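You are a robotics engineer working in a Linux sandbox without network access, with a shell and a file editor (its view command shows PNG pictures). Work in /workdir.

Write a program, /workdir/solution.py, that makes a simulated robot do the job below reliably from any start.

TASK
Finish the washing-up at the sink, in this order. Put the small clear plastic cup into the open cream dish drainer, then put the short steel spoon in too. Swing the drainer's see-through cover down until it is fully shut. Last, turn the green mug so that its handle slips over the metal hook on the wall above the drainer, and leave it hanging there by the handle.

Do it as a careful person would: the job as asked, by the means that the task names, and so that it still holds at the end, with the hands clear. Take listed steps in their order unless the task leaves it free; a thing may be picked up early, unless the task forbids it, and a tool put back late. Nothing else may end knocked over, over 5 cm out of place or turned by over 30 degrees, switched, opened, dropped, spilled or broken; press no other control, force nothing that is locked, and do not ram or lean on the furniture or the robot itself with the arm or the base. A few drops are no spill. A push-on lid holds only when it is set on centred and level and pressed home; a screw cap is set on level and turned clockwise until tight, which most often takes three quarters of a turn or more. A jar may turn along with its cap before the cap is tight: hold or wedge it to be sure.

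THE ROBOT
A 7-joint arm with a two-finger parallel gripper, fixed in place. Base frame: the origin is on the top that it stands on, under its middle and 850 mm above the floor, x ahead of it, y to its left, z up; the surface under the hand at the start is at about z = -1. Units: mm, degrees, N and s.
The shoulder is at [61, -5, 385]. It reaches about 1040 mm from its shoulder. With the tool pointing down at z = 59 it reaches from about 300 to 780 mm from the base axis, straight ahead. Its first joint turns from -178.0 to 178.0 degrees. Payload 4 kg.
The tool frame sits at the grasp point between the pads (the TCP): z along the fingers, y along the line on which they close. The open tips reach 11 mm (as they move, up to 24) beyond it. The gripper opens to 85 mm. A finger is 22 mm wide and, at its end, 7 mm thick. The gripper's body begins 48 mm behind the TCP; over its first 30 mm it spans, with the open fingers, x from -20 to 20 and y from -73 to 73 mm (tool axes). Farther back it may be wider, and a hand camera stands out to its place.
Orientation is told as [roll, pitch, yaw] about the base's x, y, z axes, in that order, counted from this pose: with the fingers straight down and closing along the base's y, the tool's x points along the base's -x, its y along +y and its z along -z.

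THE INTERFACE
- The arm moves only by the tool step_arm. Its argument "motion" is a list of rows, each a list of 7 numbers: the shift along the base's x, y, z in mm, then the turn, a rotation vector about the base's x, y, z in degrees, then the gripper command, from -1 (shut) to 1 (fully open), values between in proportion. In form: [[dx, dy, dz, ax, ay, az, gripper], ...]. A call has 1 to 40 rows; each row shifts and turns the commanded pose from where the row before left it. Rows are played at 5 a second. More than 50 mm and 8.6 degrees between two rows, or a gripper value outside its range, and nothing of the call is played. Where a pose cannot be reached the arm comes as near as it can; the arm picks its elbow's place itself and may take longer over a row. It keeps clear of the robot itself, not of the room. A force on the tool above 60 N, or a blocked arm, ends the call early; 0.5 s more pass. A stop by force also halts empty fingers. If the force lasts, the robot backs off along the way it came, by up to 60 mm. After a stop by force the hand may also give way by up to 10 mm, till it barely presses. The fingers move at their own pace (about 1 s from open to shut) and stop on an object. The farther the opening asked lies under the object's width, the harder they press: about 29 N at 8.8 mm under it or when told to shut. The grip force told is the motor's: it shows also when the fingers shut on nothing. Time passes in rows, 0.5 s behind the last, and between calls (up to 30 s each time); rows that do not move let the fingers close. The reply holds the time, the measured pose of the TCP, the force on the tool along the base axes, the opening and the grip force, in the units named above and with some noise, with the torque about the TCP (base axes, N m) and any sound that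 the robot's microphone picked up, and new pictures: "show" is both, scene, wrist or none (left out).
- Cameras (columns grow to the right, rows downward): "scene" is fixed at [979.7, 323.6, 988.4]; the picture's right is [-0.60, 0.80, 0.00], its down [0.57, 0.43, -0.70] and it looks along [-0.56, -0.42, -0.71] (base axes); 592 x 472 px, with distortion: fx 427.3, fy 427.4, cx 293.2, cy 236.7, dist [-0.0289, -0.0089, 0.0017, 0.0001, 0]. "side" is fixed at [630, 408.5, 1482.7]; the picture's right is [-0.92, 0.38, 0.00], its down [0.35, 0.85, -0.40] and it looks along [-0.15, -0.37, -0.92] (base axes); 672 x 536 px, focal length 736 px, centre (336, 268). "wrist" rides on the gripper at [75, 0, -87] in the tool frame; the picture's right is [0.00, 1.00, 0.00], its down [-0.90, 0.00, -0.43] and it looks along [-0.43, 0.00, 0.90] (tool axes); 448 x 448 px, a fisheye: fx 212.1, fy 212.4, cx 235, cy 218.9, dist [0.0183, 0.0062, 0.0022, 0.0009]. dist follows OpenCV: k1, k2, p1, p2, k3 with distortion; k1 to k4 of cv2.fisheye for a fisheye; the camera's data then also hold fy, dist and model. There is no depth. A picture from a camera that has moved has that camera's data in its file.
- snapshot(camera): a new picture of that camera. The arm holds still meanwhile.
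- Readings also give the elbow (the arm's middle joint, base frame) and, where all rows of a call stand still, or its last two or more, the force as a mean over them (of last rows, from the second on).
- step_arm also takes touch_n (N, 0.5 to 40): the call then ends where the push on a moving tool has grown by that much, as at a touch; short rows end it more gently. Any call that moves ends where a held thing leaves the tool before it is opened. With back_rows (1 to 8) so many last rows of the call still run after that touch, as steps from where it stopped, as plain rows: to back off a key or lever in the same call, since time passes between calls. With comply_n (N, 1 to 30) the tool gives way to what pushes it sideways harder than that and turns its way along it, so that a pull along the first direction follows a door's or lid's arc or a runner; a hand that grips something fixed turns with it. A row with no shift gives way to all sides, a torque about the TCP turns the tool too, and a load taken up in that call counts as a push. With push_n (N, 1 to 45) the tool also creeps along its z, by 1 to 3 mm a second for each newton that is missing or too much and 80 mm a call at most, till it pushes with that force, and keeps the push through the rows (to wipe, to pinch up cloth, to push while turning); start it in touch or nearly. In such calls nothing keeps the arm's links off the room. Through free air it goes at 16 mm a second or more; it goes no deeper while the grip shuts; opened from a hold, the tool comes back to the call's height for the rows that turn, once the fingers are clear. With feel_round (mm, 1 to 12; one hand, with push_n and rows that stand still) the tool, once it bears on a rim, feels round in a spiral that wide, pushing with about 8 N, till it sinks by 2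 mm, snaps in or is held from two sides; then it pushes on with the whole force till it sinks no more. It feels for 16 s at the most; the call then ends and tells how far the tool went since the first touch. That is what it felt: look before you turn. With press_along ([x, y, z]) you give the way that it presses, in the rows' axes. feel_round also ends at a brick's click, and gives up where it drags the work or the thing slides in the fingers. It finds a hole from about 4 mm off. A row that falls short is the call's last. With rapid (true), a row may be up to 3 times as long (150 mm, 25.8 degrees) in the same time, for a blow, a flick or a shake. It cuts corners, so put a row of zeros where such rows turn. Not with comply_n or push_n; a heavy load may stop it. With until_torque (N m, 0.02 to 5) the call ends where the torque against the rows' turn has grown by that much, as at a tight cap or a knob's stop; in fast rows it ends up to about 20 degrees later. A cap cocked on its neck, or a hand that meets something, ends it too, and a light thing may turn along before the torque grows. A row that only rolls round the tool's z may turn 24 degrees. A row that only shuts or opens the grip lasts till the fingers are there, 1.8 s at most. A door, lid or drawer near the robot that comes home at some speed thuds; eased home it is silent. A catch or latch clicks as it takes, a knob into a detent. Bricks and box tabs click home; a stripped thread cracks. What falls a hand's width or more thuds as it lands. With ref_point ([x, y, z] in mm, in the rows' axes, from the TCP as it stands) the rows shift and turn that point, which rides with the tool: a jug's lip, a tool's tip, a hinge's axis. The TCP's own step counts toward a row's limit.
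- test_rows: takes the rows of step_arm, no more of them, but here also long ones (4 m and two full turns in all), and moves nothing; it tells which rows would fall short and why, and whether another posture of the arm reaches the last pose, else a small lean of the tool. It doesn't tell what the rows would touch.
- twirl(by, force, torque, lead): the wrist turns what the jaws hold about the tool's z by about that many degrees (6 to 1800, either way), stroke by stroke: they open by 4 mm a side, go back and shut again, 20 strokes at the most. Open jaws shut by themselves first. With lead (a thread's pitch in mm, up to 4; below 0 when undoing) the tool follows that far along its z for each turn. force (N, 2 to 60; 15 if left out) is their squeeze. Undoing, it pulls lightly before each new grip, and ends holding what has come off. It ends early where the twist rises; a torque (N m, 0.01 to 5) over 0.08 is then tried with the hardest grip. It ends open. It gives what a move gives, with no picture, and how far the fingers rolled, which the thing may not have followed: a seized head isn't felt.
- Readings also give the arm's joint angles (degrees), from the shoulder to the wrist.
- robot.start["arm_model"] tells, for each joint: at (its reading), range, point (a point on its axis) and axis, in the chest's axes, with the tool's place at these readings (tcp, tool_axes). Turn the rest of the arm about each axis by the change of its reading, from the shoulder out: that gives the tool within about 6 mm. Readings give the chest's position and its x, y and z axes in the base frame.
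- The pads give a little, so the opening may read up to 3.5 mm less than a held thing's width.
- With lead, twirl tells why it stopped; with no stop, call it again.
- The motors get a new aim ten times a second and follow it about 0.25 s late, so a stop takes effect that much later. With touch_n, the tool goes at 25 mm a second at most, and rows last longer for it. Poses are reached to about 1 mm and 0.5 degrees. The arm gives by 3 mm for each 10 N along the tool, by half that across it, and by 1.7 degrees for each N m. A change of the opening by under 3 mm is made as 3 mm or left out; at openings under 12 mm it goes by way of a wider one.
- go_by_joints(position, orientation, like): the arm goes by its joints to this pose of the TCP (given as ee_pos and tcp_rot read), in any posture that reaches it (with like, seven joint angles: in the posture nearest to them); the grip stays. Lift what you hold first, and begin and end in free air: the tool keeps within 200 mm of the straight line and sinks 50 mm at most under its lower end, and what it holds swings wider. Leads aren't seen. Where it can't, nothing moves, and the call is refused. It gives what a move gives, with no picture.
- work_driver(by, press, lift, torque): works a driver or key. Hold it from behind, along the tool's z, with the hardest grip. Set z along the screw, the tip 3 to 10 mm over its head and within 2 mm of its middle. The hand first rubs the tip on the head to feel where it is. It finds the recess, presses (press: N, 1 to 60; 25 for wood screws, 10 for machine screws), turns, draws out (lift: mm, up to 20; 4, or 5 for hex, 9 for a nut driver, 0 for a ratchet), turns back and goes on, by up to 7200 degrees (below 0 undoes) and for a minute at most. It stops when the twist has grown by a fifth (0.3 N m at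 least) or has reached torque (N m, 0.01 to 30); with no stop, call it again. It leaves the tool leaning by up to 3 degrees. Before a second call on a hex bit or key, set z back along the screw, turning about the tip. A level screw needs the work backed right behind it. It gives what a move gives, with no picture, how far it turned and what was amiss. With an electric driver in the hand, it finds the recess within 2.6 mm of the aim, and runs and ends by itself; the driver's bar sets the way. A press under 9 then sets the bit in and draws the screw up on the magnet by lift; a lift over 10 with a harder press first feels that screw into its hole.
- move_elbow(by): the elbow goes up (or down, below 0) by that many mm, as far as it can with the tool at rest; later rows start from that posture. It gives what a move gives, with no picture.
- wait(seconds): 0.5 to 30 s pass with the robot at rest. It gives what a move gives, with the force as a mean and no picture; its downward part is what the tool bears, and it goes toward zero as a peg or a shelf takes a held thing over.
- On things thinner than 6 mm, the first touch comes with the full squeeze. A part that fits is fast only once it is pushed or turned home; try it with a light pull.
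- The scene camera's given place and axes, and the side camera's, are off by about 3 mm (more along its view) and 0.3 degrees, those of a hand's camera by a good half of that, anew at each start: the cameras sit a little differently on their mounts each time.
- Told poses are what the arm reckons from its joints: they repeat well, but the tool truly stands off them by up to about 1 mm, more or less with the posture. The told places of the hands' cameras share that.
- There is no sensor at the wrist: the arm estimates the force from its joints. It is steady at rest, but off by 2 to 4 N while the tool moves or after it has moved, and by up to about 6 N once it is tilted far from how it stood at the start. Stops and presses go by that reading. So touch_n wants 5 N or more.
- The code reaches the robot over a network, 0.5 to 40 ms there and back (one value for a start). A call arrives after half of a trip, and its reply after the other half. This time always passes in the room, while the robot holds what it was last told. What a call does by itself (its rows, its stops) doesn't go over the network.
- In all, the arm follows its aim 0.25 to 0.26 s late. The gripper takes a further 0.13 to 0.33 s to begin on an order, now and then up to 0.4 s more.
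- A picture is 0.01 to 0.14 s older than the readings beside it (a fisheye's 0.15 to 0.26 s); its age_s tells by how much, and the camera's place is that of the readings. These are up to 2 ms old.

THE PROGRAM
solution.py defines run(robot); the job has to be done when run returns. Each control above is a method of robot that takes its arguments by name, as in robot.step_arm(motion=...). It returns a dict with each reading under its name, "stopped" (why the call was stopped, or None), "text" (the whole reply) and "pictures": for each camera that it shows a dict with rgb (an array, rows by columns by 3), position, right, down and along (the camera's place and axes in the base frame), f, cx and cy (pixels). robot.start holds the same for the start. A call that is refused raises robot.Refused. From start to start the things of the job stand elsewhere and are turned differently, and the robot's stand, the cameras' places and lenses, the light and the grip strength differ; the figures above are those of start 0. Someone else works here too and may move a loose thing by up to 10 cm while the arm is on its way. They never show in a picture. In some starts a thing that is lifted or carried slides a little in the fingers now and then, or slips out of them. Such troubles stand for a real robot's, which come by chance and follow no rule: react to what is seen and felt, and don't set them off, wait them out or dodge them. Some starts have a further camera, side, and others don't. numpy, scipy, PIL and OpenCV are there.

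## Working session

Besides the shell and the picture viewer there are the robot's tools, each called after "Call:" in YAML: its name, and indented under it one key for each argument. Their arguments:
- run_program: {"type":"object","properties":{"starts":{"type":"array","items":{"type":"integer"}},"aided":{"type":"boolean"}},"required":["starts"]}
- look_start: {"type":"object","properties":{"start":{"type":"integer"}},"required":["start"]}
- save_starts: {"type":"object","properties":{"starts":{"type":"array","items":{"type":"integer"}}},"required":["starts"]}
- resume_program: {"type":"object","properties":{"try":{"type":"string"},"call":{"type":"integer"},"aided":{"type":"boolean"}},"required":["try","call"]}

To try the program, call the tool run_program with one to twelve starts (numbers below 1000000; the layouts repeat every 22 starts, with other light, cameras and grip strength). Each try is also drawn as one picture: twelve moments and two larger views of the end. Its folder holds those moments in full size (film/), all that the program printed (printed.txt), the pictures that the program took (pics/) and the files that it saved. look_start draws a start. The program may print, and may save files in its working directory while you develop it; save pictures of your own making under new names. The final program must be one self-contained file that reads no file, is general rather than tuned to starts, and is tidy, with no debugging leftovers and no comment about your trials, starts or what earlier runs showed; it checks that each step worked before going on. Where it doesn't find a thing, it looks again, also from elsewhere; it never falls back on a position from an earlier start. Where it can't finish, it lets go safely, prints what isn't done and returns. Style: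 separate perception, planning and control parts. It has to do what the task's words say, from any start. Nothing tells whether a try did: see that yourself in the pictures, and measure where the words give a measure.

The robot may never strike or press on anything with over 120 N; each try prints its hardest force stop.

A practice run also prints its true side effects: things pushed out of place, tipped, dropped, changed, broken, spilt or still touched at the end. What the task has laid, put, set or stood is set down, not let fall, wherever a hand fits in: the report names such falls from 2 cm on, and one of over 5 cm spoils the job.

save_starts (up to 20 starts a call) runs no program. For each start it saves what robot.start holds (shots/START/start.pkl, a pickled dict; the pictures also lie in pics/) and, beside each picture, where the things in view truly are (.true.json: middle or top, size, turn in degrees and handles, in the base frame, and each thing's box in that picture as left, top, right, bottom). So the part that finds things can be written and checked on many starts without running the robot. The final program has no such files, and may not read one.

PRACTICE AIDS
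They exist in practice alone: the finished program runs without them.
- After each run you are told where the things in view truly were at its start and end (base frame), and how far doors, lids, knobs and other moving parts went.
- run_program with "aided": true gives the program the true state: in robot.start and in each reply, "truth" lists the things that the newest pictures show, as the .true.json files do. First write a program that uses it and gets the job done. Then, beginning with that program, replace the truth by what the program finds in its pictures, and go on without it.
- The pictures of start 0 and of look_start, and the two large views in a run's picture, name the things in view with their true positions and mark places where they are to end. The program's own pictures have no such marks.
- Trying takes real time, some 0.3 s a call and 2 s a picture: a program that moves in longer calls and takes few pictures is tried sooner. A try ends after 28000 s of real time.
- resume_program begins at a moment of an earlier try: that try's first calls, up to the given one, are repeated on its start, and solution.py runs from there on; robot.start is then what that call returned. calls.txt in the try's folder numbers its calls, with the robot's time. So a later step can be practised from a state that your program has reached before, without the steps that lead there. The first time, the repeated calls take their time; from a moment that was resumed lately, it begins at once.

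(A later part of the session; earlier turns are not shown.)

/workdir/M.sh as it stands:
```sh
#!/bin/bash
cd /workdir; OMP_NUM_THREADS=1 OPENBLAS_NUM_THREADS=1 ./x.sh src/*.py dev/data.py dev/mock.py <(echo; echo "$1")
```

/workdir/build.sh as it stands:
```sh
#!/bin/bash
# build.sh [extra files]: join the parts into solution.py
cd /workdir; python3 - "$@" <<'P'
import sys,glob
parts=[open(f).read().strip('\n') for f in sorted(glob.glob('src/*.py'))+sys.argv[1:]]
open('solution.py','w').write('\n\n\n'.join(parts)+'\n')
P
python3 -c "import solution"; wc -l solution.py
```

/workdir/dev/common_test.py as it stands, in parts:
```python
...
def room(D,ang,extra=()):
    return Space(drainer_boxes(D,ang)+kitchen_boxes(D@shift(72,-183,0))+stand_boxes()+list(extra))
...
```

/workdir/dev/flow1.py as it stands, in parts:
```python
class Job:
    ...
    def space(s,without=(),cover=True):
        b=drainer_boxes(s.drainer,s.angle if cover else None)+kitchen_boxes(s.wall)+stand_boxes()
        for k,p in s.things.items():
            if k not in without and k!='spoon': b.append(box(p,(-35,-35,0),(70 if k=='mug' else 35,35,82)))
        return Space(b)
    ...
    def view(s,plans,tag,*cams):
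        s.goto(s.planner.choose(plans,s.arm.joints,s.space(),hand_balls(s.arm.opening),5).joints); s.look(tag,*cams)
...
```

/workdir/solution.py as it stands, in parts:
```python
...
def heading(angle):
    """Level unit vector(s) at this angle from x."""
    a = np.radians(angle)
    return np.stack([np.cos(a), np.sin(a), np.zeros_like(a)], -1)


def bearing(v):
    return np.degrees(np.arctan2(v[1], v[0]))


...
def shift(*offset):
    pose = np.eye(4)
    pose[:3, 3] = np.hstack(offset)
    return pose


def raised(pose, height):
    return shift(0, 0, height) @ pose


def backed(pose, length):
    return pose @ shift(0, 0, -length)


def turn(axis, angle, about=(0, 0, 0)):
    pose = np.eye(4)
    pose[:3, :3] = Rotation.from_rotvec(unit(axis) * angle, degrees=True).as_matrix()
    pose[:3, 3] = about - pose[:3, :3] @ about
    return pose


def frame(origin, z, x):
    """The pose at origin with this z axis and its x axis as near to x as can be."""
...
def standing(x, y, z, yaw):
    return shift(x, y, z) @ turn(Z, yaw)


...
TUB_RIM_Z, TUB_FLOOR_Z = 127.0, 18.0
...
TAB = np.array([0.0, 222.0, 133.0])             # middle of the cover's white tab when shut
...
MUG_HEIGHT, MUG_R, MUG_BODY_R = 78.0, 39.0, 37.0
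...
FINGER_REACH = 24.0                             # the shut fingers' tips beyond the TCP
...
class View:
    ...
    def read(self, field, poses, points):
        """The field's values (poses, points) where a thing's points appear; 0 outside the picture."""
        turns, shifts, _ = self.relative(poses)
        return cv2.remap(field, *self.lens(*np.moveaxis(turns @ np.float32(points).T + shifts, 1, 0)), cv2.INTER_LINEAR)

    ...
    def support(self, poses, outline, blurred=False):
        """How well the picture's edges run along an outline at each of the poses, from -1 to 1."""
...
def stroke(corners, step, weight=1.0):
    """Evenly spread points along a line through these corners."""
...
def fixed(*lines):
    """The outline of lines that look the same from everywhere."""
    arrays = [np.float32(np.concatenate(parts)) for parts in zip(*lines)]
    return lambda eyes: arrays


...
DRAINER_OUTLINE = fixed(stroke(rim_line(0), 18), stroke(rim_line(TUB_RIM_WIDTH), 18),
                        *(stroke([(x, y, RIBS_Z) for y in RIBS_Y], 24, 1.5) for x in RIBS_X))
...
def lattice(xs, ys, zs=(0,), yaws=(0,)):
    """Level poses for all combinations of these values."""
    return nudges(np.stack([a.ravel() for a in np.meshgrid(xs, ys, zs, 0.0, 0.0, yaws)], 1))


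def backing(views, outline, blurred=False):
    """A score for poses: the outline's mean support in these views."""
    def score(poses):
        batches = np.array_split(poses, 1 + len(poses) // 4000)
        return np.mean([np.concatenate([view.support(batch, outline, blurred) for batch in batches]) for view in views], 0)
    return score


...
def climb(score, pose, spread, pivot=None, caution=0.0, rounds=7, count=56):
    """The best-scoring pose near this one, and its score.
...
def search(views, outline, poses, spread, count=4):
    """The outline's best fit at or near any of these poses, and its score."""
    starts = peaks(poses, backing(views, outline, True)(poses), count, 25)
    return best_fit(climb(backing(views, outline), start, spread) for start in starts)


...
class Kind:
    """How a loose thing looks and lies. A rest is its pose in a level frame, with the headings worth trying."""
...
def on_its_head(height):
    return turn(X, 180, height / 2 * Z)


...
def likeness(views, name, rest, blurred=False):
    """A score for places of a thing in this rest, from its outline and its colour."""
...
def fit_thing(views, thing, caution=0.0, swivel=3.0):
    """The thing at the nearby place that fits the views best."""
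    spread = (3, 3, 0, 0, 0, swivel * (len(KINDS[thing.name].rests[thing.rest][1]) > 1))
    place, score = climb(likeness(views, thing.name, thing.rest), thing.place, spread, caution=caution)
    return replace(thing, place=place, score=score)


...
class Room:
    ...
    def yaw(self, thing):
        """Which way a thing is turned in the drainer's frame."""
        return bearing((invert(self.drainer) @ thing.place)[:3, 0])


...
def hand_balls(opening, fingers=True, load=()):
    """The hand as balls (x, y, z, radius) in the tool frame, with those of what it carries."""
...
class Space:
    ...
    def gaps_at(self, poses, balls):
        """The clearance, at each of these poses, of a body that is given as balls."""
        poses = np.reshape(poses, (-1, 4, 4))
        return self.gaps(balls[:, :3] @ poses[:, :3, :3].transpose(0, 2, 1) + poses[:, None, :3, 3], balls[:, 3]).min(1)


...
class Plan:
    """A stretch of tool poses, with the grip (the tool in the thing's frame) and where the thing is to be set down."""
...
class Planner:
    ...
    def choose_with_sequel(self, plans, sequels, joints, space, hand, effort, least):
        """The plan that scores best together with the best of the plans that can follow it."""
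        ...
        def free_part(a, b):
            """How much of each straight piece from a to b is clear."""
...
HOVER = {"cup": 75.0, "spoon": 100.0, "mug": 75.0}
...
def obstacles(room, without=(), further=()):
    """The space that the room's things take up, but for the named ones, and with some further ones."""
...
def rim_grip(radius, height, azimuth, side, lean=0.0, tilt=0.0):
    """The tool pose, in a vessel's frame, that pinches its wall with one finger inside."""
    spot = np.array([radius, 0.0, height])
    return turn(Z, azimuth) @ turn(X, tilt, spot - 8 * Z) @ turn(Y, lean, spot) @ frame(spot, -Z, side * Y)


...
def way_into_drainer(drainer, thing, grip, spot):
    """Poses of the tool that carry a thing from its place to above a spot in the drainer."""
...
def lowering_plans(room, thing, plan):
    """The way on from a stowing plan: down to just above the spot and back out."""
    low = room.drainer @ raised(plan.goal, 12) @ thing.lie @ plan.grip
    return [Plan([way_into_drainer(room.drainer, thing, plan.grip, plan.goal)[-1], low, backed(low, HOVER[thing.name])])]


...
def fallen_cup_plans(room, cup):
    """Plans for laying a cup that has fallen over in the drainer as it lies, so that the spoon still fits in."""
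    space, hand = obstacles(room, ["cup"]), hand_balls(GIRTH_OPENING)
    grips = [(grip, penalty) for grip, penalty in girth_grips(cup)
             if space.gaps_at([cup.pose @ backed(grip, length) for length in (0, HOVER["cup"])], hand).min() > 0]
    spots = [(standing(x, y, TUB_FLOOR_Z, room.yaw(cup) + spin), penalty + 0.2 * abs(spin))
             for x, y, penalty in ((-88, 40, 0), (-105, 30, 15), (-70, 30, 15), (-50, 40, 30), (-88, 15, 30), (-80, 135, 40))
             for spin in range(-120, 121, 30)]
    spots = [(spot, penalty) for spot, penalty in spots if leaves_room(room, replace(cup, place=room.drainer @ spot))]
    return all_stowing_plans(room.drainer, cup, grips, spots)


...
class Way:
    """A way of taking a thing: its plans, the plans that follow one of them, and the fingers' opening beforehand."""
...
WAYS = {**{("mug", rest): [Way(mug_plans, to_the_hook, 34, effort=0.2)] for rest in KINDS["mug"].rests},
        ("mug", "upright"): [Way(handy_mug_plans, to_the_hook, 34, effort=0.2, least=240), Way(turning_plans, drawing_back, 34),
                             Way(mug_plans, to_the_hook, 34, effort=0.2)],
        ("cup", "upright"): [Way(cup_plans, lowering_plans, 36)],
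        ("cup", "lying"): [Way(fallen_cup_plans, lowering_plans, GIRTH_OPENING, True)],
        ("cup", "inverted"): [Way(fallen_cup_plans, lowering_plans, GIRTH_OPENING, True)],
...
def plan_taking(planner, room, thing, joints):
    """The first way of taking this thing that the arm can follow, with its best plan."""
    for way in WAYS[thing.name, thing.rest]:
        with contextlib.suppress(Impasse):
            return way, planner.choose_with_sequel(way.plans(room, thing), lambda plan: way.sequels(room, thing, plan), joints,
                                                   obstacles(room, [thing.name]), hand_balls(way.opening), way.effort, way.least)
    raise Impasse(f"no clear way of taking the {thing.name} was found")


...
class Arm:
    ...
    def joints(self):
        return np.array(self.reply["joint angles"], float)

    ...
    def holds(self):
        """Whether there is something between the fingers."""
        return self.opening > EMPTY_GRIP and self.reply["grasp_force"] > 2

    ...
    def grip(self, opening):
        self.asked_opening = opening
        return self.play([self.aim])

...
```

```bash
cd /workdir; python3 - <<'E'
import ast,re,collections
src=open('solution.py').read(); tree=ast.parse(src)
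names=[]
for n in ast.walk(tree):
    if isinstance(n,(ast.FunctionDef,ast.ClassDef)): names.append(n.name)
for n in tree.body:
    if isinstance(n,ast.Assign):
        for t in n.targets:
            names+= [x.id for x in ast.walk(t) if isinstance(x,ast.Name)]
for n in tree.body:
    if isinstance(n,ast.ClassDef):
        for m in n.body:
            if isinstance(m,ast.Assign): names+=[x.id for t in m.targets for x in ast.walk(t) if isinstance(x,ast.Name)]
            if isinstance(m,ast.AnnAssign): names.append(m.target.id)
words=collections.Counter(re.findall(r'\w+',src))
print('unused:',[n for n in set(names) if words[n]<2])
L=src.split('\n')
print('max len',max(map(len,L)),'over 120:',sum(len(l)>120 for l in L),'over 125:',sum(len(l)>125 for l in L))
for i,l in enumerate(L):
    if len(l)>120: print(i+1,len(l),l)
print([l for l in L if re.search(r'open\(|pickle|truth|debug|trial|TODO|start \d',l)])
E
```

```text
unused: []
max len 135 over 120: 23 over 125: 9
297 123     sides = heading(bearing(eyes.T)[:, None] + np.outer(np.degrees(np.arccos(np.clip(graze, -1, 1))), np.float32([1, -1])))
373 135 BESIDE_TAB_EDGE = fixed(*(stroke([TAB + (x, y, 2.5) for x in ends], 8) for *ends, y in ((-44, 44, 3), (-100, -56, 12), (56, 100, 12))))
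393 123         return np.mean([np.concatenate([view.support(batch, outline, blurred) for batch in batches]) for view in views], 0)
441 124     rough = [climb(backing([view], DRAINER_OUTLINE, True), start @ turn(Z, quarter) @ hinge, (8, 8, 0, 0, 0, 2.5), rounds=5)
468 128     return search([view], hook_outline, wall @ lattice(np.arange(-260, 260, 4), 0, np.arange(-120, 120, 4)), (3, 0, 3, 0, 0, 0))
522 128     "mug": Kind(mug_outline, {"upright": (np.eye(4), range(0, 360, 8)), "inverted": (on_its_head(MUG_HEIGHT), range(0, 360, 8)),
581 123     return (seen * np.clip(within[..., 0] - round_it[..., 0], -1.3, 1.3)).sum(1) / np.maximum(seen.sum(1), 0.7 * len(wall))
645 124     found = max((fit_thing([view], replace(thing, place=place), 0.003, 1.2) for place in starts), key=lambda fit: fit.score)
655 123     """The tool's pose in the frame of the mug that it holds. What the picture cannot tell stays as in the planned grip."""
660 128             pose, score = climb(likeness([view], "mug", "upright", blurred), pose, spread, pose @ shift(70 * Z), 0.004, 10, 112)
1042 121             joined = [trees[0][i] + trees[1][k][::-1] for i, k, part in zip(first, second, free_part(a, b)) if part == 1]
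1114 123         penalty = 0.4 * np.linalg.norm(offset) + (0 if unlike is None else max(0, 80 - np.linalg.norm((eye - unlike)[:2])))
1141 121     """Going down on a thing and carrying it to above its spot; or only lifting it, to go on from there by the joints."""
1157 121     return [Plan([way_into_drainer(room.drainer, thing, plan.grip, plan.goal)[-1], low, backed(low, HOVER[thing.name])])]
1182 121     """Plans for taking an upright cup by its wall and standing it at the back of the drainer, gripped from the front."""
1211 125              for x, y, penalty in ((-88, 40, 0), (-105, 30, 15), (-70, 30, 15), (-50, 40, 30), (-88, 15, 30), (-80, 135, 40))
1247 128     tools = [turn(X, -tilt, TAB) @ frame(TAB + (FINGER_REACH + 2.5) * Z, -Z, side * X) for tilt in (20, 35) for side in (1, -1)]
1255 122     clear = [aside for aside in shifts if space.gaps_at([aside @ raised(mug.pose, z) for z in (50, 80)], balls).min() > 4]
1261 134     return [(rim_grip(MUG_R - 2, MUG_HEIGHT - 6, azimuth, side, 0, tilt), 0.6 * abs(tilt) + 0.2 * max(azimuth - 195, 75 - azimuth, 0))
1331 128         ("mug", "upright"): [Way(handy_mug_plans, to_the_hook, 34, effort=0.2, least=240), Way(turning_plans, drawing_back, 34),
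1343 127             return way, planner.choose_with_sequel(way.plans(room, thing), lambda plan: way.sequels(room, thing, plan), joints,
1344 129                                                    obstacles(room, [thing.name]), hand_balls(way.opening), way.effort, way.least)
1478 122     """What the hand holds: the thing as it lay, the way and plan it was taken by, and the posture above its old place."""
[]
```

```bash
cd /workdir; cp -r src src_034; python3 - <<'E'
import glob
def sub(old,new):
    hits=[p for p in glob.glob('src/*.py') if old in open(p).read()]
    assert len(hits)==1,(old,hits)
    s=open(hits[0]).read(); assert s.count(old)==1,old
    open(hits[0],'w').write(s.replace(old,new))
sub('''    sides = heading(bearing(eyes.T)[:, None] + np.outer(np.degrees(np.arccos(np.clip(graze, -1, 1))), np.float32([1, -1])))
''','''    apart = np.degrees(np.arccos(np.clip(graze, -1, 1)))
    sides = heading(bearing(eyes.T)[:, None] + np.outer(apart, np.float32([1, -1])))
''')
sub('''BESIDE_TAB_EDGE = fixed(*(stroke([TAB + (x, y, 2.5) for x in ends], 8) for *ends, y in ((-44, 44, 3), (-100, -56, 12), (56, 100, 12))))
''','''BESIDE_TAB_EDGE = fixed(*(stroke([TAB + (x, y, 2.5) for x in ends], 8)
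                          for *ends, y in ((-44, 44, 3), (-100, -56, 12), (56, 100, 12))))
''')
sub('''        return np.mean([np.concatenate([view.support(batch, outline, blurred) for batch in batches]) for view in views], 0)
''','''        supports = [np.concatenate([view.support(batch, outline, blurred) for batch in batches]) for view in views]
        return np.mean(supports, 0)
''')
sub('''    rough = [climb(backing([view], DRAINER_OUTLINE, True), start @ turn(Z, quarter) @ hinge, (8, 8, 0, 0, 0, 2.5), rounds=5)
''','''    score = backing([view], DRAINER_OUTLINE, True)
    rough = [climb(score, start @ turn(Z, quarter) @ hinge, (8, 8, 0, 0, 0, 2.5), rounds=5)
''')
sub('''    return search([view], hook_outline, wall @ lattice(np.arange(-260, 260, 4), 0, np.arange(-120, 120, 4)), (3, 0, 3, 0, 0, 0))
''','''    places = wall @ lattice(np.arange(-260, 260, 4), 0, np.arange(-120, 120, 4))
    return search([view], hook_outline, places, (3, 0, 3, 0, 0, 0))
''')
sub('''    "mug": Kind(mug_outline, {"upright": (np.eye(4), range(0, 360, 8)), "inverted": (on_its_head(MUG_HEIGHT), range(0, 360, 8)),
''','''    "mug": Kind(mug_outline, {"upright": (np.eye(4), range(0, 360, 8)),
                              "inverted": (on_its_head(MUG_HEIGHT), range(0, 360, 8)),
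''')
sub('''    return (seen * np.clip(within[..., 0] - round_it[..., 0], -1.3, 1.3)).sum(1) / np.maximum(seen.sum(1), 0.7 * len(wall))
''','''    tint = np.clip(within[..., 0] - round_it[..., 0], -1.3, 1.3)
    return (seen * tint).sum(1) / np.maximum(seen.sum(1), 0.7 * len(wall))
''')
sub('''    found = max((fit_thing([view], replace(thing, place=place), 0.003, 1.2) for place in starts), key=lambda fit: fit.score)
''','''    fits = [fit_thing([view], replace(thing, place=place), 0.003, 1.2) for place in starts]
    found = max(fits, key=lambda fit: fit.score)
''')
sub('''    """The tool's pose in the frame of the mug that it holds. What the picture cannot tell stays as in the planned grip."""
''','''    """The tool's pose in the frame of the mug that it holds. What the picture cannot tell stays as planned."""
''')
sub('''            pose, score = climb(likeness([view], "mug", "upright", blurred), pose, spread, pose @ shift(70 * Z), 0.004, 10, 112)
''','''            match = likeness([view], "mug", "upright", blurred)
            pose, score = climb(match, pose, spread, pose @ shift(70 * Z), 0.004, 10, 112)
''')
sub('''            joined = [trees[0][i] + trees[1][k][::-1] for i, k, part in zip(first, second, free_part(a, b)) if part == 1]
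            if joined:
                return min(joined, key=self.length)
''','''            paths = [trees[0][i] + trees[1][k][::-1] for i, k, part in zip(first, second, free_part(a, b)) if part == 1]
            if paths:
                return min(paths, key=self.length)
''')
sub('''        penalty = 0.4 * np.linalg.norm(offset) + (0 if unlike is None else max(0, 80 - np.linalg.norm((eye - unlike)[:2])))
''','''        sameness = 0 if unlike is None else max(0, 80 - np.linalg.norm((eye - unlike)[:2]))
        penalty = 0.4 * np.linalg.norm(offset) + sameness
''')
sub('''    """Going down on a thing and carrying it to above its spot; or only lifting it, to go on from there by the joints."""
''','''    """Going down on a thing and carrying it to above its spot; or only lifting it, to go on by the joints."""
''')
sub('''    low = room.drainer @ raised(plan.goal, 12) @ thing.lie @ plan.grip
    return [Plan([way_into_drainer(room.drainer, thing, plan.grip, plan.goal)[-1], low, backed(low, HOVER[thing.name])])]
''','''    high = way_into_drainer(room.drainer, thing, plan.grip, plan.goal)[-1]
    low = room.drainer @ raised(plan.goal, 12) @ thing.lie @ plan.grip
    return [Plan([high, low, backed(low, HOVER[thing.name])])]
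''')
sub('''    """Plans for taking an upright cup by its wall and standing it at the back of the drainer, gripped from the front."""
''','''    """Plans for taking an upright cup by its wall and standing it at the back of the drainer, held from the front."""
''')
sub('''    spots = [(standing(x, y, TUB_FLOOR_Z, room.yaw(cup) + spin), penalty + 0.2 * abs(spin))
             for x, y, penalty in ((-88, 40, 0), (-105, 30, 15), (-70, 30, 15), (-50, 40, 30), (-88, 15, 30), (-80, 135, 40))
             for spin in range(-120, 121, 30)]
''','''    places = ((-88, 40, 0), (-105, 30, 15), (-70, 30, 15), (-50, 40, 30), (-88, 15, 30), (-80, 135, 40))
    spots = [(standing(x, y, TUB_FLOOR_Z, room.yaw(cup) + spin), penalty + 0.2 * abs(spin))
             for x, y, penalty in places for spin in range(-120, 121, 30)]
''')
sub('''    tools = [turn(X, -tilt, TAB) @ frame(TAB + (FINGER_REACH + 2.5) * Z, -Z, side * X) for tilt in (20, 35) for side in (1, -1)]
''','''    tools = [turn(X, -tilt, TAB) @ frame(TAB + (FINGER_REACH + 2.5) * Z, -Z, side * X)
             for tilt in (20, 35) for side in (1, -1)]
''')
sub('''    clear = [aside for aside in shifts if space.gaps_at([aside @ raised(mug.pose, z) for z in (50, 80)], balls).min() > 4]
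''','''    lifted = np.array([raised(mug.pose, height) for height in (50, 80)])
    clear = [aside for aside in shifts if space.gaps_at(aside @ lifted, balls).min() > 4]
''')
sub('''    return [(rim_grip(MUG_R - 2, MUG_HEIGHT - 6, azimuth, side, 0, tilt), 0.6 * abs(tilt) + 0.2 * max(azimuth - 195, 75 - azimuth, 0))
''','''    return [(rim_grip(MUG_R - 2, MUG_HEIGHT - 6, azimuth, side, 0, tilt),
             0.6 * abs(tilt) + 0.2 * max(azimuth - 195, 75 - azimuth, 0))
''')
sub('''        ("mug", "upright"): [Way(handy_mug_plans, to_the_hook, 34, effort=0.2, least=240), Way(turning_plans, drawing_back, 34),
''','''        ("mug", "upright"): [Way(handy_mug_plans, to_the_hook, 34, effort=0.2, least=240),
                             Way(turning_plans, drawing_back, 34),
''')
sub('''    for way in WAYS[thing.name, thing.rest]:
        with contextlib.suppress(Impasse):
            return way, planner.choose_with_sequel(way.plans(room, thing), lambda plan: way.sequels(room, thing, plan), joints,
                                                   obstacles(room, [thing.name]), hand_balls(way.opening), way.effort, way.least)
''','''    space = obstacles(room, [thing.name])
    for way in WAYS[thing.name, thing.rest]:
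        with contextlib.suppress(Impasse):
            return way, planner.choose_with_sequel(way.plans(room, thing), lambda plan: way.sequels(room, thing, plan),
                                                   joints, space, hand_balls(way.opening), way.effort, way.least)
''')
sub('''    """What the hand holds: the thing as it lay, the way and plan it was taken by, and the posture above its old place."""
''','''    """What the hand holds: the thing as it lay, the way and plan it was taken by, and the posture above its place."""
''')
E
./build.sh; awk 'length>120{print FILENAME": "FNR": "length}' solution.py; cat MM.sh; time ./MM.sh 'seed=5,move=0.4' 2>&1 | tail -30 | cut -c1-170; ./build.sh
```

```text
1861 solution.py
#!/bin/bash
# MM.sh 'kwargs' : mock on all layouts with both cores
cd /workdir; (./M.sh "for i in range(0,22,2): trial(i,$1)" > /tmp/m0.txt &  ./M.sh "for i in range(1,22,2): trial(i,$1)" > /tmp/m1.txt; wait); cat /tmp/m0.txt /tmp/m1.txt | sort -n | sed 's/  */ /g; s/\. / /g; s/\.\]/]/g' > /tmp/m.txt; echo "clean: $(grep -c '\[\]$' /tmp/m.txt)"; grep -v '\[\]$' /tmp/m.txt | cut -c1-400
clean: 22
1861 solution.py
real	2m58.352s
user	5m39.605s
sys	0m2.986s
```

```bash
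cd /workdir; grep -c -E "pickle|Spy|debug" solution.py; md5sum solution.py; cp solution.py /tmp/solution_035.py; cp -r src src_035
```

```text
0
5ae1e2073d4cc0c58ab979a5dc771bc9  solution.py
```

Call:
run_program:
  starts: [76,77,78,79,80,81,82,83,84,85,86,87]

```text
start 76: the program ran to its end; ended at 321 s after 143 calls; force stops 0; side effects: none; picture: runs/035_start76/film.png
truly, at the start (base frame, mm): clear plastic cup middle [384.0, 490.0, 44.0], turned -133.0 degrees; dish drainer top [337.0, 141.0, 18.0], turned -45.0 degrees; short steel spoon middle [302.0, 434.0, 7.0], turned 45.0 degrees; drainer cover middle [453.0, 152.0, 421.0], turned to 112.0 degrees (shut 0.0, open 112.0); enamel mug middle [589.0, 380.0, 42.0], turned -56.0 degrees; drainer wall hook top [614.0, 93.0, 486.0], turned -135.0 degrees; covered dish drainer middle [436.0, 170.0, 140.0], turned -45.0 degrees
truly, at the end (base frame, mm): clear plastic cup middle [356.0, 105.0, 58.0], turned -133.0 degrees; dish drainer top [335.0, 144.0, 18.0], turned -45.0 degrees; short steel spoon middle [320.0, 187.0, 21.0], turned -20.0 degrees; drainer cover middle [364.0, 243.0, 221.0], turned to -0.0 degrees (shut 0.0, open 112.0); enamel mug middle [605.0, 97.0, 440.0], turned 20.0 degrees; drainer wall hook top [614.0, 93.0, 486.0], turned -135.0 degrees
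truly, parts that move: drainer cover turns from 0 (shut) to 112 (open) degrees: 112 at the start, -0 to 112 on the way, -0 at the end; kitchen tap lever turns from 0 (shut) to 80 (open) degrees: 0 at the start, 0 to 0 on the way, 0 at the end
Mishap: the mug is no longer where it was seen
Done: cup and spoon are in the drainer, its cover is shut and the mug hangs on the hook.

start 77: the program ran to its end; ended at 273 s after 131 calls; force stops 0; side effects: none; picture: runs/035_start77/film.png
truly, at the start (base frame, mm): clear plastic cup middle [387.0, 609.0, 44.0], turned 46.0 degrees; dish drainer top [337.0, 212.0, 18.0], turned -45.0 degrees; short steel spoon middle [302.0, 504.0, 7.0], turned 45.0 degrees; drainer cover middle [453.0, 223.0, 421.0], turned to 112.0 degrees (shut 0.0, open 112.0); enamel mug middle [558.0, 499.0, 42.0], turned 126.0 degrees; drainer wall hook top [614.0, 164.0, 486.0], turned -135.0 degrees
truly, at the end (base frame, mm): clear plastic cup middle [408.0, 202.0, 58.0], turned -30.0 degrees; dish drainer top [337.0, 212.0, 18.0], turned -45.0 degrees; short steel spoon middle [318.0, 254.0, 21.0], turned -5.0 degrees; drainer cover middle [366.0, 311.0, 221.0], turned to -0.0 degrees (shut 0.0, open 112.0); enamel mug middle [599.0, 172.0, 443.0], turned -5.0 degrees; drainer wall hook top [614.0, 164.0, 486.0], turned -135.0 degrees
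truly, parts that move: drainer cover turns from 0 (shut) to 112 (open) degrees: 112 at the start, -0 to 112 on the way, -0 at the end; kitchen tap lever turns from 0 (shut) to 80 (open) degrees: 0 at the start, 0 to 0 on the way, 0 at the end
Done: cup and spoon are in the drainer, its cover is shut and the mug hangs on the hook.

start 78: the program ran to its end; ended at 331 s after 160 calls; force stops 0; side effects: none; picture: runs/035_start78/film.png
truly, at the start (base frame, mm): clear plastic cup middle [510.0, 494.0, 44.0], turned 120.0 degrees; dish drainer top [372.0, 106.0, 18.0], turned -45.0 degrees; short steel spoon middle [337.0, 398.0, 7.0], turned 45.0 degrees; drainer cover middle [488.0, 117.0, 421.0], turned to 112.0 degrees (shut 0.0, open 112.0); enamel mug middle [633.0, 329.0, 42.0], turned -45.0 degrees; drainer wall hook top [649.0, 58.0, 486.0], turned -135.0 degrees; covered dish drainer middle [471.0, 134.0, 140.0], turned -45.0 degrees
truly, at the end (base frame, mm): clear plastic cup middle [385.0, 63.0, 58.0], turned 119.0 degrees; dish drainer top [372.0, 107.0, 18.0], turned -45.0 degrees; short steel spoon middle [356.0, 141.0, 21.0], turned -6.0 degrees; drainer cover middle [402.0, 206.0, 221.0], turned to -0.0 degrees (shut 0.0, open 112.0); enamel mug middle [636.0, 65.0, 442.0], turned 0.0 degrees; drainer wall hook top [649.0, 58.0, 486.0], turned -135.0 degrees
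truly, parts that move: drainer cover turns from 0 (shut) to 112 (open) degrees: 112 at the start, -0 to 112 on the way, -0 at the end; kitchen tap lever turns from 0 (shut) to 80 (open) degrees: 0 at the start, 0 to 0 on the way, 0 at the end
Done: cup and spoon are in the drainer, its cover is shut and the mug hangs on the hook.

start 79: the program ran to its end; ended at 319 s after 152 calls; force stops 0; side effects: none; picture: runs/035_start79/film.png
truly, at the start (base frame, mm): clear plastic cup middle [354.0, 534.0, 44.0], turned -54.0 degrees; dish drainer top [301.0, 177.0, 18.0], turned -45.0 degrees; short steel spoon middle [266.0, 469.0, 7.0], turned 45.0 degrees; drainer cover middle [418.0, 188.0, 421.0], turned to 112.0 degrees (shut 0.0, open 112.0); enamel mug middle [543.0, 431.0, 42.0], turned -56.0 degrees; drainer wall hook top [578.0, 129.0, 486.0], turned -135.0 degrees; covered dish drainer middle [400.0, 205.0, 140.0], turned -45.0 degrees
truly, at the end (base frame, mm): clear plastic cup middle [414.0, 92.0, 58.0], turned -61.0 degrees; dish drainer top [301.0, 178.0, 18.0], turned -45.0 degrees; short steel spoon middle [285.0, 225.0, 21.0], turned -20.0 degrees; drainer cover middle [330.0, 276.0, 221.0], turned to -0.0 degrees (shut 0.0, open 112.0); enamel mug middle [564.0, 136.0, 443.0], turned -1.0 degrees; drainer wall hook top [578.0, 129.0, 486.0], turned -135.0 degrees
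truly, parts that move: drainer cover turns from 0 (shut) to 112 (open) degrees: 112 at the start, -0 to 112 on the way, -0 at the end; kitchen tap lever turns from 0 (shut) to 80 (open) degrees: 0 at the start, 0 to 0 on the way, 0 at the end
Mishap: no clear way of taking the cup was found
Mishap: no clear way of taking the cup was found
The cup went into the drainer, but may not have been set down properly: no clear way of taking the cup was found
Done: cup and spoon are in the drainer, its cover is shut and the mug hangs on the hook.

start 80: the program ran to its end; ended at 260 s after 116 calls; force stops 0; side effects: none; picture: runs/035_start80/film.png
truly, at the start (base frame, mm): clear plastic cup middle [380.0, 540.0, 44.0], turned -8.0 degrees; dish drainer top [301.0, 177.0, 18.0], turned -45.0 degrees; short steel spoon middle [266.0, 469.0, 7.0], turned 45.0 degrees; drainer cover middle [418.0, 188.0, 421.0], turned to 112.0 degrees (shut 0.0, open 112.0); enamel mug middle [562.0, 399.0, 42.0], turned -45.0 degrees; drainer wall hook top [578.0, 129.0, 486.0], turned -135.0 degrees
truly, at the end (base frame, mm): clear plastic cup middle [325.0, 137.0, 58.0], turned -5.0 degrees; dish drainer top [302.0, 176.0, 18.0], turned -45.0 degrees; short steel spoon middle [288.0, 219.0, 21.0], turned -20.0 degrees; drainer cover middle [331.0, 274.0, 221.0], turned to -0.0 degrees (shut 0.0, open 112.0); enamel mug middle [569.0, 132.0, 440.0], turned 20.0 degrees; drainer wall hook top [578.0, 129.0, 486.0], turned -135.0 degrees
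truly, parts that move: drainer cover turns from 0 (shut) to 112 (open) degrees: 112 at the start, -0 to 112 on the way, -0 at the end; kitchen tap lever turns from 0 (shut) to 80 (open) degrees: 0 at the start, 0 to 0 on the way, 0 at the end
Done: cup and spoon are in the drainer, its cover is shut and the mug hangs on the hook.

start 81: the program ran to its end; ended at 318 s after 141 calls; force stops 0; side effects: none; picture: runs/035_start81/film.png
truly, at the start (base frame, mm): clear plastic cup middle [455.0, 474.0, 44.0], turned -66.0 degrees; dish drainer top [372.0, 106.0, 18.0], turned -45.0 degrees; short steel spoon middle [337.0, 398.0, 7.0], turned 45.0 degrees; drainer cover middle [488.0, 117.0, 421.0], turned to 112.0 degrees (shut 0.0, open 112.0); enamel mug middle [643.0, 362.0, 42.0], turned 140.0 degrees; drainer wall hook top [649.0, 58.0, 486.0], turned -135.0 degrees; covered dish drainer middle [471.0, 134.0, 140.0], turned -45.0 degrees
truly, at the end (base frame, mm): clear plastic cup middle [385.0, 59.0, 58.0], turned -65.0 degrees; dish drainer top [372.0, 104.0, 18.0], turned -45.0 degrees; short steel spoon middle [358.0, 146.0, 21.0], turned -20.0 degrees; drainer cover middle [400.0, 203.0, 221.0], turned to -0.0 degrees (shut 0.0, open 112.0); enamel mug middle [635.0, 66.0, 443.0], turned -6.0 degrees; drainer wall hook top [649.0, 58.0, 486.0], turned -135.0 degrees
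truly, parts that move: drainer cover turns from 0 (shut) to 112 (open) degrees: 112 at the start, -0 to 112 on the way, -0 at the end; kitchen tap lever turns from 0 (shut) to 80 (open) degrees: 0 at the start, 0 to 0 on the way, 0 at the end
Mishap: the fingers missed the mug
Done: cup and spoon are in the drainer, its cover is shut and the mug hangs on the hook.

start 82: the program ran to its end; ended at 286 s after 124 calls; force stops 0; side effects: none; picture: runs/035_start82/film.png
truly, at the start (base frame, mm): clear plastic cup middle [500.0, 462.0, 44.0], turned -75.0 degrees; dish drainer top [337.0, 141.0, 18.0], turned -45.0 degrees; short steel spoon middle [302.0, 434.0, 7.0], turned 45.0 degrees; drainer cover middle [453.0, 152.0, 421.0], turned to 112.0 degrees (shut 0.0, open 112.0); enamel mug middle [616.0, 392.0, 42.0], turned 130.0 degrees; drainer wall hook top [614.0, 93.0, 486.0], turned -135.0 degrees
truly, at the end (base frame, mm): clear plastic cup middle [351.0, 105.0, 58.0], turned -91.0 degrees; dish drainer top [335.0, 145.0, 18.0], turned -45.0 degrees; short steel spoon middle [318.0, 184.0, 21.0], turned -21.0 degrees; drainer cover middle [364.0, 243.0, 221.0], turned to -0.0 degrees (shut 0.0, open 112.0); enamel mug middle [599.0, 104.0, 446.0], turned -24.0 degrees; drainer wall hook top [614.0, 93.0, 486.0], turned -135.0 degrees
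truly, parts that move: drainer cover turns from 0 (shut) to 112 (open) degrees: 112 at the start, -0 to 112 on the way, -0 at the end; kitchen tap lever turns from 0 (shut) to 80 (open) degrees: 0 at the start, 0 to 0 on the way, 0 at the end
Done: cup and spoon are in the drainer, its cover is shut and the mug hangs on the hook.

start 83: the program ran to its end; ended at 247 s after 115 calls; force stops 0; side effects: none; picture: runs/035_start83/film.png
truly, at the start (base frame, mm): clear plastic cup middle [438.0, 492.0, 44.0], turned -33.0 degrees; dish drainer top [372.0, 106.0, 18.0], turned -45.0 degrees; short steel spoon middle [337.0, 398.0, 7.0], turned 45.0 degrees; drainer cover middle [488.0, 117.0, 421.0], turned to 112.0 degrees (shut 0.0, open 112.0); enamel mug middle [648.0, 326.0, 42.0], turned -47.0 degrees; drainer wall hook top [649.0, 58.0, 486.0], turned -135.0 degrees; covered dish drainer middle [471.0, 134.0, 140.0], turned -45.0 degrees
truly, at the end (base frame, mm): clear plastic cup middle [390.0, 66.0, 58.0], turned -22.0 degrees; dish drainer top [372.0, 107.0, 18.0], turned -45.0 degrees; short steel spoon middle [352.0, 143.0, 21.0], turned -5.0 degrees; drainer cover middle [401.0, 205.0, 221.0], turned to -0.0 degrees (shut 0.0, open 112.0); enamel mug middle [636.0, 65.0, 442.0], turned 0.0 degrees; drainer wall hook top [649.0, 58.0, 486.0], turned -135.0 degrees
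truly, parts that move: drainer cover turns from 0 (shut) to 112 (open) degrees: 112 at the start, -0 to 112 on the way, -0 at the end; kitchen tap lever turns from 0 (shut) to 80 (open) degrees: 0 at the start, 0 to 0 on the way, 0 at the end
Done: cup and spoon are in the drainer, its cover is shut and the mug hangs on the hook.

start 84: the program ran to its end; ended at 249 s after 113 calls; force stops 0; side effects: none; picture: runs/035_start84/film.png
truly, at the start (base frame, mm): clear plastic cup middle [375.0, 482.0, 44.0], turned -114.0 degrees; dish drainer top [337.0, 141.0, 18.0], turned -45.0 degrees; short steel spoon middle [302.0, 434.0, 7.0], turned 45.0 degrees; drainer cover middle [453.0, 152.0, 421.0], turned to 112.0 degrees (shut 0.0, open 112.0); enamel mug middle [591.0, 386.0, 42.0], turned 158.0 degrees; drainer wall hook top [614.0, 93.0, 486.0], turned -135.0 degrees; covered dish drainer middle [436.0, 170.0, 140.0], turned -45.0 degrees
truly, at the end (base frame, mm): clear plastic cup middle [355.0, 106.0, 58.0], turned -118.0 degrees; dish drainer top [337.0, 142.0, 18.0], turned -45.0 degrees; short steel spoon middle [319.0, 186.0, 21.0], turned -5.0 degrees; drainer cover middle [366.0, 240.0, 221.0], turned to -0.0 degrees (shut 0.0, open 112.0); enamel mug middle [599.0, 101.0, 443.0], turned -6.0 degrees; drainer wall hook top [614.0, 93.0, 486.0], turned -135.0 degrees
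truly, parts that move: drainer cover turns from 0 (shut) to 112 (open) degrees: 112 at the start, -0 to 112 on the way, -0 at the end; kitchen tap lever turns from 0 (shut) to 80 (open) degrees: 0 at the start, 0 to 0 on the way, 0 at the end
Done: cup and spoon are in the drainer, its cover is shut and the mug hangs on the hook.

start 85: the program ran to its end; ended at 240 s after 116 calls; force stops 0; side effects: none; picture: runs/035_start85/film.png
truly, at the start (base frame, mm): clear plastic cup middle [441.0, 482.0, 44.0], turned 140.0 degrees; dish drainer top [372.0, 106.0, 18.0], turned -45.0 degrees; short steel spoon middle [337.0, 398.0, 7.0], turned 45.0 degrees; drainer cover middle [488.0, 117.0, 421.0], turned to 112.0 degrees (shut 0.0, open 112.0); enamel mug middle [633.0, 329.0, 42.0], turned -45.0 degrees; drainer wall hook top [649.0, 58.0, 486.0], turned -135.0 degrees; covered dish drainer middle [471.0, 134.0, 140.0], turned -45.0 degrees
truly, at the end (base frame, mm): clear plastic cup middle [381.0, 58.0, 58.0], turned 141.0 degrees; dish drainer top [371.0, 107.0, 18.0], turned -45.0 degrees; short steel spoon middle [339.0, 156.0, 21.0], turned -80.0 degrees; drainer cover middle [400.0, 206.0, 221.0], turned to -0.0 degrees (shut 0.0, open 112.0); enamel mug middle [635.0, 65.0, 443.0], turned -2.0 degrees; drainer wall hook top [649.0, 58.0, 486.0], turned -135.0 degrees
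truly, parts that move: drainer cover turns from 0 (shut) to 112 (open) degrees: 112 at the start, -0 to 112 on the way, -0 at the end; kitchen tap lever turns from 0 (shut) to 80 (open) degrees: 0 at the start, 0 to 0 on the way, 0 at the end
Done: cup and spoon are in the drainer, its cover is shut and the mug hangs on the hook.

start 86: the program ran to its end; ended at 282 s after 125 calls; force stops 0; side effects: none; picture: runs/035_start86/film.png
truly, at the start (base frame, mm): clear plastic cup middle [485.0, 502.0, 44.0], turned 159.0 degrees; dish drainer top [337.0, 141.0, 18.0], turned -45.0 degrees; short steel spoon middle [302.0, 434.0, 7.0], turned 45.0 degrees; drainer cover middle [453.0, 152.0, 421.0], turned to 112.0 degrees (shut 0.0, open 112.0); enamel mug middle [598.0, 364.0, 42.0], turned -45.0 degrees; drainer wall hook top [614.0, 93.0, 486.0], turned -135.0 degrees
truly, at the end (base frame, mm): clear plastic cup middle [353.0, 103.0, 58.0], turned 144.0 degrees; dish drainer top [337.0, 141.0, 18.0], turned -45.0 degrees; short steel spoon middle [318.0, 184.0, 21.0], turned -20.0 degrees; drainer cover middle [366.0, 240.0, 221.0], turned to -0.0 degrees (shut 0.0, open 112.0); enamel mug middle [600.0, 100.0, 443.0], turned -1.0 degrees; drainer wall hook top [614.0, 93.0, 486.0], turned -135.0 degrees
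truly, parts that move: drainer cover turns from 0 (shut) to 112 (open) degrees: 112 at the start, -0 to 112 on the way, -0 at the end; kitchen tap lever turns from 0 (shut) to 80 (open) degrees: 0 at the start, 0 to 0 on the way, 0 at the end
Mishap: the cup is no longer where it was seen
Done: cup and spoon are in the drainer, its cover is shut and the mug hangs on the hook.

start 87: the program ran to its end; ended at 346 s after 162 calls; force stops 0; side effects: none; picture: runs/035_start87/film.png
truly, at the start (base frame, mm): clear plastic cup middle [513.0, 528.0, 44.0], turned 36.0 degrees; dish drainer top [372.0, 177.0, 18.0], turned -45.0 degrees; short steel spoon middle [337.0, 469.0, 7.0], turned 45.0 degrees; drainer cover middle [488.0, 188.0, 421.0], turned to 112.0 degrees (shut 0.0, open 112.0); enamel mug middle [668.0, 405.0, 42.0], turned -59.0 degrees; drainer wall hook top [649.0, 129.0, 486.0], turned -135.0 degrees
truly, at the end (base frame, mm): clear plastic cup middle [383.0, 133.0, 58.0], turned 2.0 degrees; dish drainer top [371.0, 177.0, 18.0], turned -45.0 degrees; short steel spoon middle [343.0, 209.0, 21.0], turned -20.0 degrees; drainer cover middle [400.0, 276.0, 221.0], turned to -0.0 degrees (shut 0.0, open 112.0); enamel mug middle [635.0, 136.0, 443.0], turned -5.0 degrees; drainer wall hook top [649.0, 129.0, 486.0], turned -135.0 degrees
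truly, parts that move: drainer cover turns from 0 (shut) to 112 (open) degrees: 112 at the start, -0 to 112 on the way, -0 at the end; kitchen tap lever turns from 0 (shut) to 80 (open) degrees: 0 at the start, 0 to 0 on the way, 0 at the end
Mishap: the arm took another posture
Done: cup and spoon are in the drainer, its cover is shut and the mug hangs on the hook.
```

View /workdir/runs/035_start79/film.png

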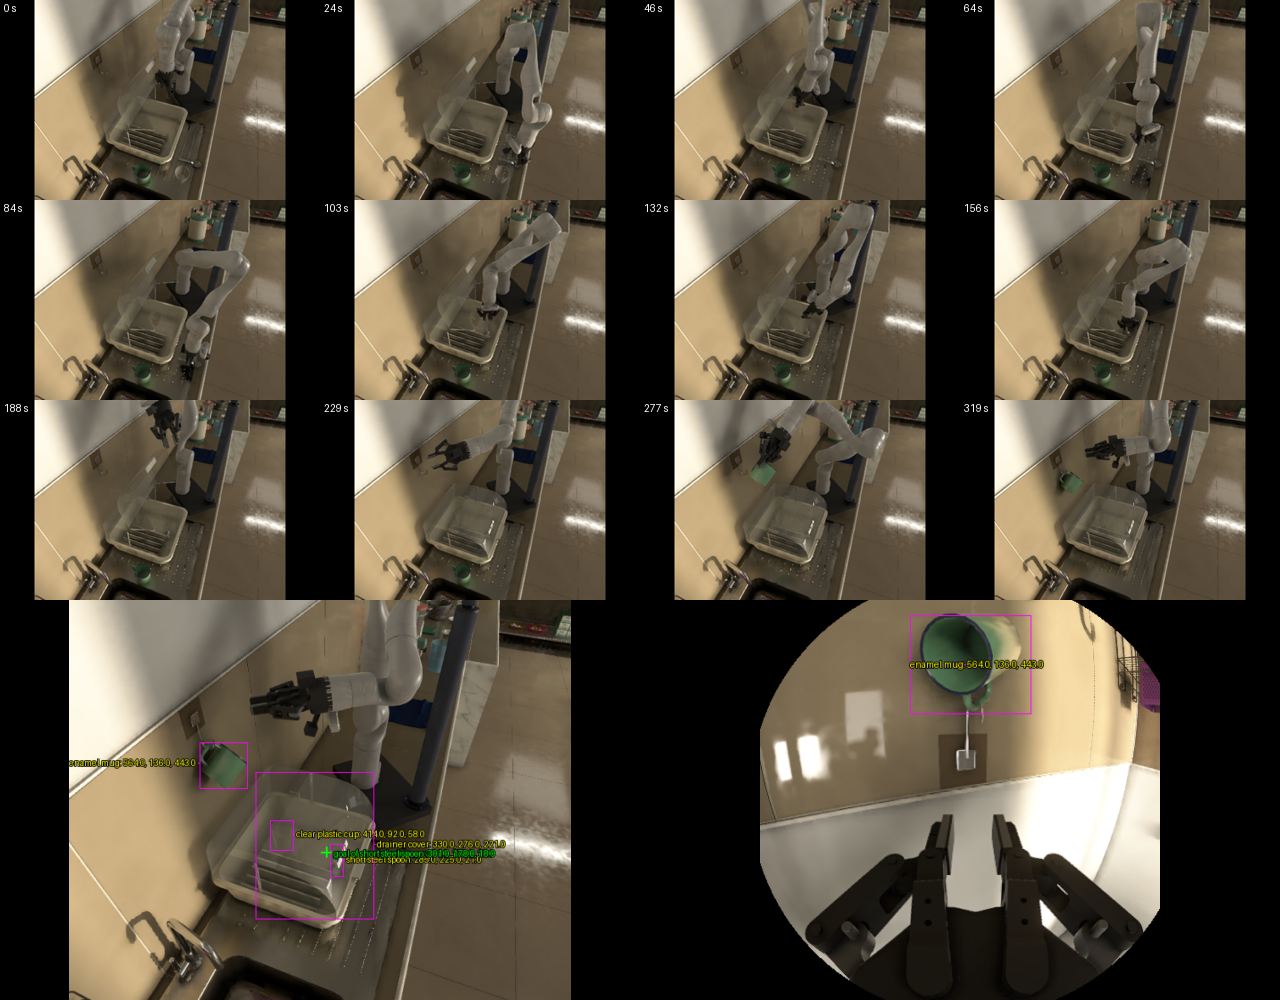

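```bash
cd /workdir; md5sum solution.py; ls runs/035_start79 runs/035_start79/pics | tr '\n' ' '; echo; sed -n 1,75p runs/035_start79/calls.txt | tr '\n' ';'; echo; cat dev/feas.py
```

```text
5ae1e2073d4cc0c58ab979a5dc771bc9  solution.py
runs/035_start79: calls.txt film film.png pics printed.txt solution.py  runs/035_start79/pics: 000_scene.json 000_scene.png 000_side.json 000_side.png 000_wrist.json 000_wrist.png 006_wrist.json 006_wrist.png 013_wrist.json 013_wrist.png 029_wrist.json 029_wrist.png 034_wrist.json 034_wrist.png 042_wrist.json 042_wrist.png 058_wrist.json 058_wrist.png 063_wrist.json 063_wrist.png 067_wrist.json 067_wrist.png 071_wrist.json 071_wrist.png 076_wrist.json 076_wrist.png 082_wrist.json 082_wrist.png 089_wrist.json 089_wrist.png 103_wrist.json 103_wrist.png 110_wrist.json 110_wrist.png 116_wrist.json 116_wrist.png 132_wrist.json 132_wrist.png 136_wrist.json 136_wrist.png 141_wrist.json 141_wrist.png 146_wrist.json 146_wrist.png 150_wrist.json 150_wrist.png 162_wrist.json 162_wrist.png 185_wrist.json 185_wrist.png 
1 9.4 s go_by_joints;2 15.6 s go_by_joints;3 16.6 s wait;4 16.7 s snapshot;5 23.7 s step_arm;6 28.6 s go_by_joints;7 33.4 s go_by_joints;8 34.4 s wait;9 34.4 s snapshot;10 35.6 s step_arm;11 38.0 s step_arm;12 39.3 s step_arm;13 41.8 s step_arm;14 45.9 s step_arm;15 47.0 s go_by_joints;16 52.7 s step_arm;17 54.3 s step_arm;18 55.6 s step_arm;19 57.4 s step_arm;20 58.4 s wait;21 58.4 s snapshot;22 61.5 s go_by_joints;23 63.0 s go_by_joints;24 64.0 s wait;25 64.1 s snapshot;26 71.0 s step_arm;27 72.8 s go_by_joints;28 74.9 s go_by_joints;29 77.1 s go_by_joints;30 78.2 s wait;31 78.2 s snapshot;32 80.0 s step_arm;33 82.0 s step_arm;34 83.8 s step_arm;35 84.9 s step_arm;36 87.4 s step_arm;37 91.0 s step_arm;38 96.7 s step_arm;39 98.4 s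 step_arm;40 99.5 s step_arm;41 101.7 s step_arm;42 102.7 s wait;43 102.7 s snapshot;44 108.0 s go_by_joints;45 112.6 s go_by_joints;46 113.6 s wait;47 113.6 s snapshot;48 118.8 s go_by_joints;49 119.8 s wait;50 119.8 s snapshot;51 124.5 s go_by_joints;52 125.5 s wait;53 125.6 s snapshot;54 128.1 s step_arm;55 131.2 s go_by_joints;56 132.2 s wait;57 132.2 s snapshot;58 134.9 s step_arm;59 137.1 s go_by_joints;60 138.8 s go_by_joints;61 139.9 s wait;62 139.9 s snapshot;63 144.2 s step_arm;64 145.8 s go_by_joints;65 147.8 s go_by_joints;66 149.7 s go_by_joints;67 150.7 s wait;68 150.7 s snapshot;69 152.6 s step_arm;70 154.7 s step_arm;71 156.3 s step_arm;72 157.6 s step_arm;73 159.1 s step_arm;74 159.9 s step_arm;75 162.4 s step_arm;
import sys
def setup(i):
    s,T=util.load(i); D=truthD(T); e={'T':T}; c=T[NAMES['cup']]['centre']
    room=type('R',(),{})(); room.drainer=D; room.hook=D@shift(72,-175,0); room.cover_angle=112
    room.spot=lambda t:apply(invert(D),t.place[:3,3]); room.yaw=lambda t:bearing((invert(D)@t.place)[:3,0])
    room.things={'cup':Thing('cup','upright',standing(c[0],c[1],3,bearing(D[:3,0])),.5),'spoon':Thing('spoon','upright',tspoon(e),.5),'mug':Thing('mug','upright',tmug(e),.8)}
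    return room,Planner(ArmModel(s)),np.array(s['joint angles'],float)
def handclear(plan,space,hand,n=None):
    poses=np.array(plan.poses[:n]); poses=np.concatenate([poses,(poses[1:]+poses[:-1])/2])
    c=hand[:,:3]@poses[:,:3,:3].transpose(0,2,1)+poses[:,None,:3,3]; return space.gaps(c,hand[:,3]).min()
def study(room,P,q,name):
    t0=time.time(); t=room.things[name]
    try:
        w,p=plan_taking(P,room,t,q); g=p.goal
        return p,f'{w.plans.__name__[:4]}{"" if len(p.poses)>3 else "J"} {p.score:.0f}/{p.sequel.score:.0f} p{p.penalty:.0f}'+(f' ({g[0,3]:.0f},{g[1,3]:.0f},{bearing(g[:3,0]):.0f})' if g is not None else '')+f' {time.time()-t0:.0f}s'
    except Impasse:
        dt=time.time()-t0; w=WAYS[name,t.rest][-1]; plans=w.plans(room,t); space=obstacles(room,[name]); hand=hand_balls(w.opening)
        if not plans: return None,'noplans'
        g2=np.array([handclear(p,space,hand,2) for p in plans]); g=np.array([handclear(p,space,hand) for p in plans])
        return None,f"BAD pick {(g2>0).sum()} ({g2.max():.0f}) all {(g>0).sum()} {dt:.0f}s"
def chain(i,u,v,yaw,z=18):
    room,P,q=setup(i); put(room,'cup','lying',u,v,yaw,z); out=[]
    p,s=study(room,P,q,'cup'); out.append(s)
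    if p: room.things['cup']=replace(room.things['cup'],place=room.drainer@p.goal); q=p.end
    out.append(f"room {int(leaves_room(room,room.things['cup']))} "+study(room,P,q,'spoon')[1])
    print(i,(u,v,yaw),' > '.join(out),flush=True)
def stowed(room,cup=True,spoon=False):
    if cup: room.things['cup']=Thing('cup','upright',room.drainer@standing(-110,40,18,0),.5)
    if spoon: room.things['spoon']=Thing('spoon','upright',room.drainer@standing(-88,122,18,25),.5); room.cover_angle=0
def put(room,name,rest,u,v,yaw,z=3): room.things[name]=Thing(name,rest,room.drainer@standing(u,v,z,yaw),.5)
def base(room): return apply(invert(room.drainer),np.zeros(3))[:2].round()
```

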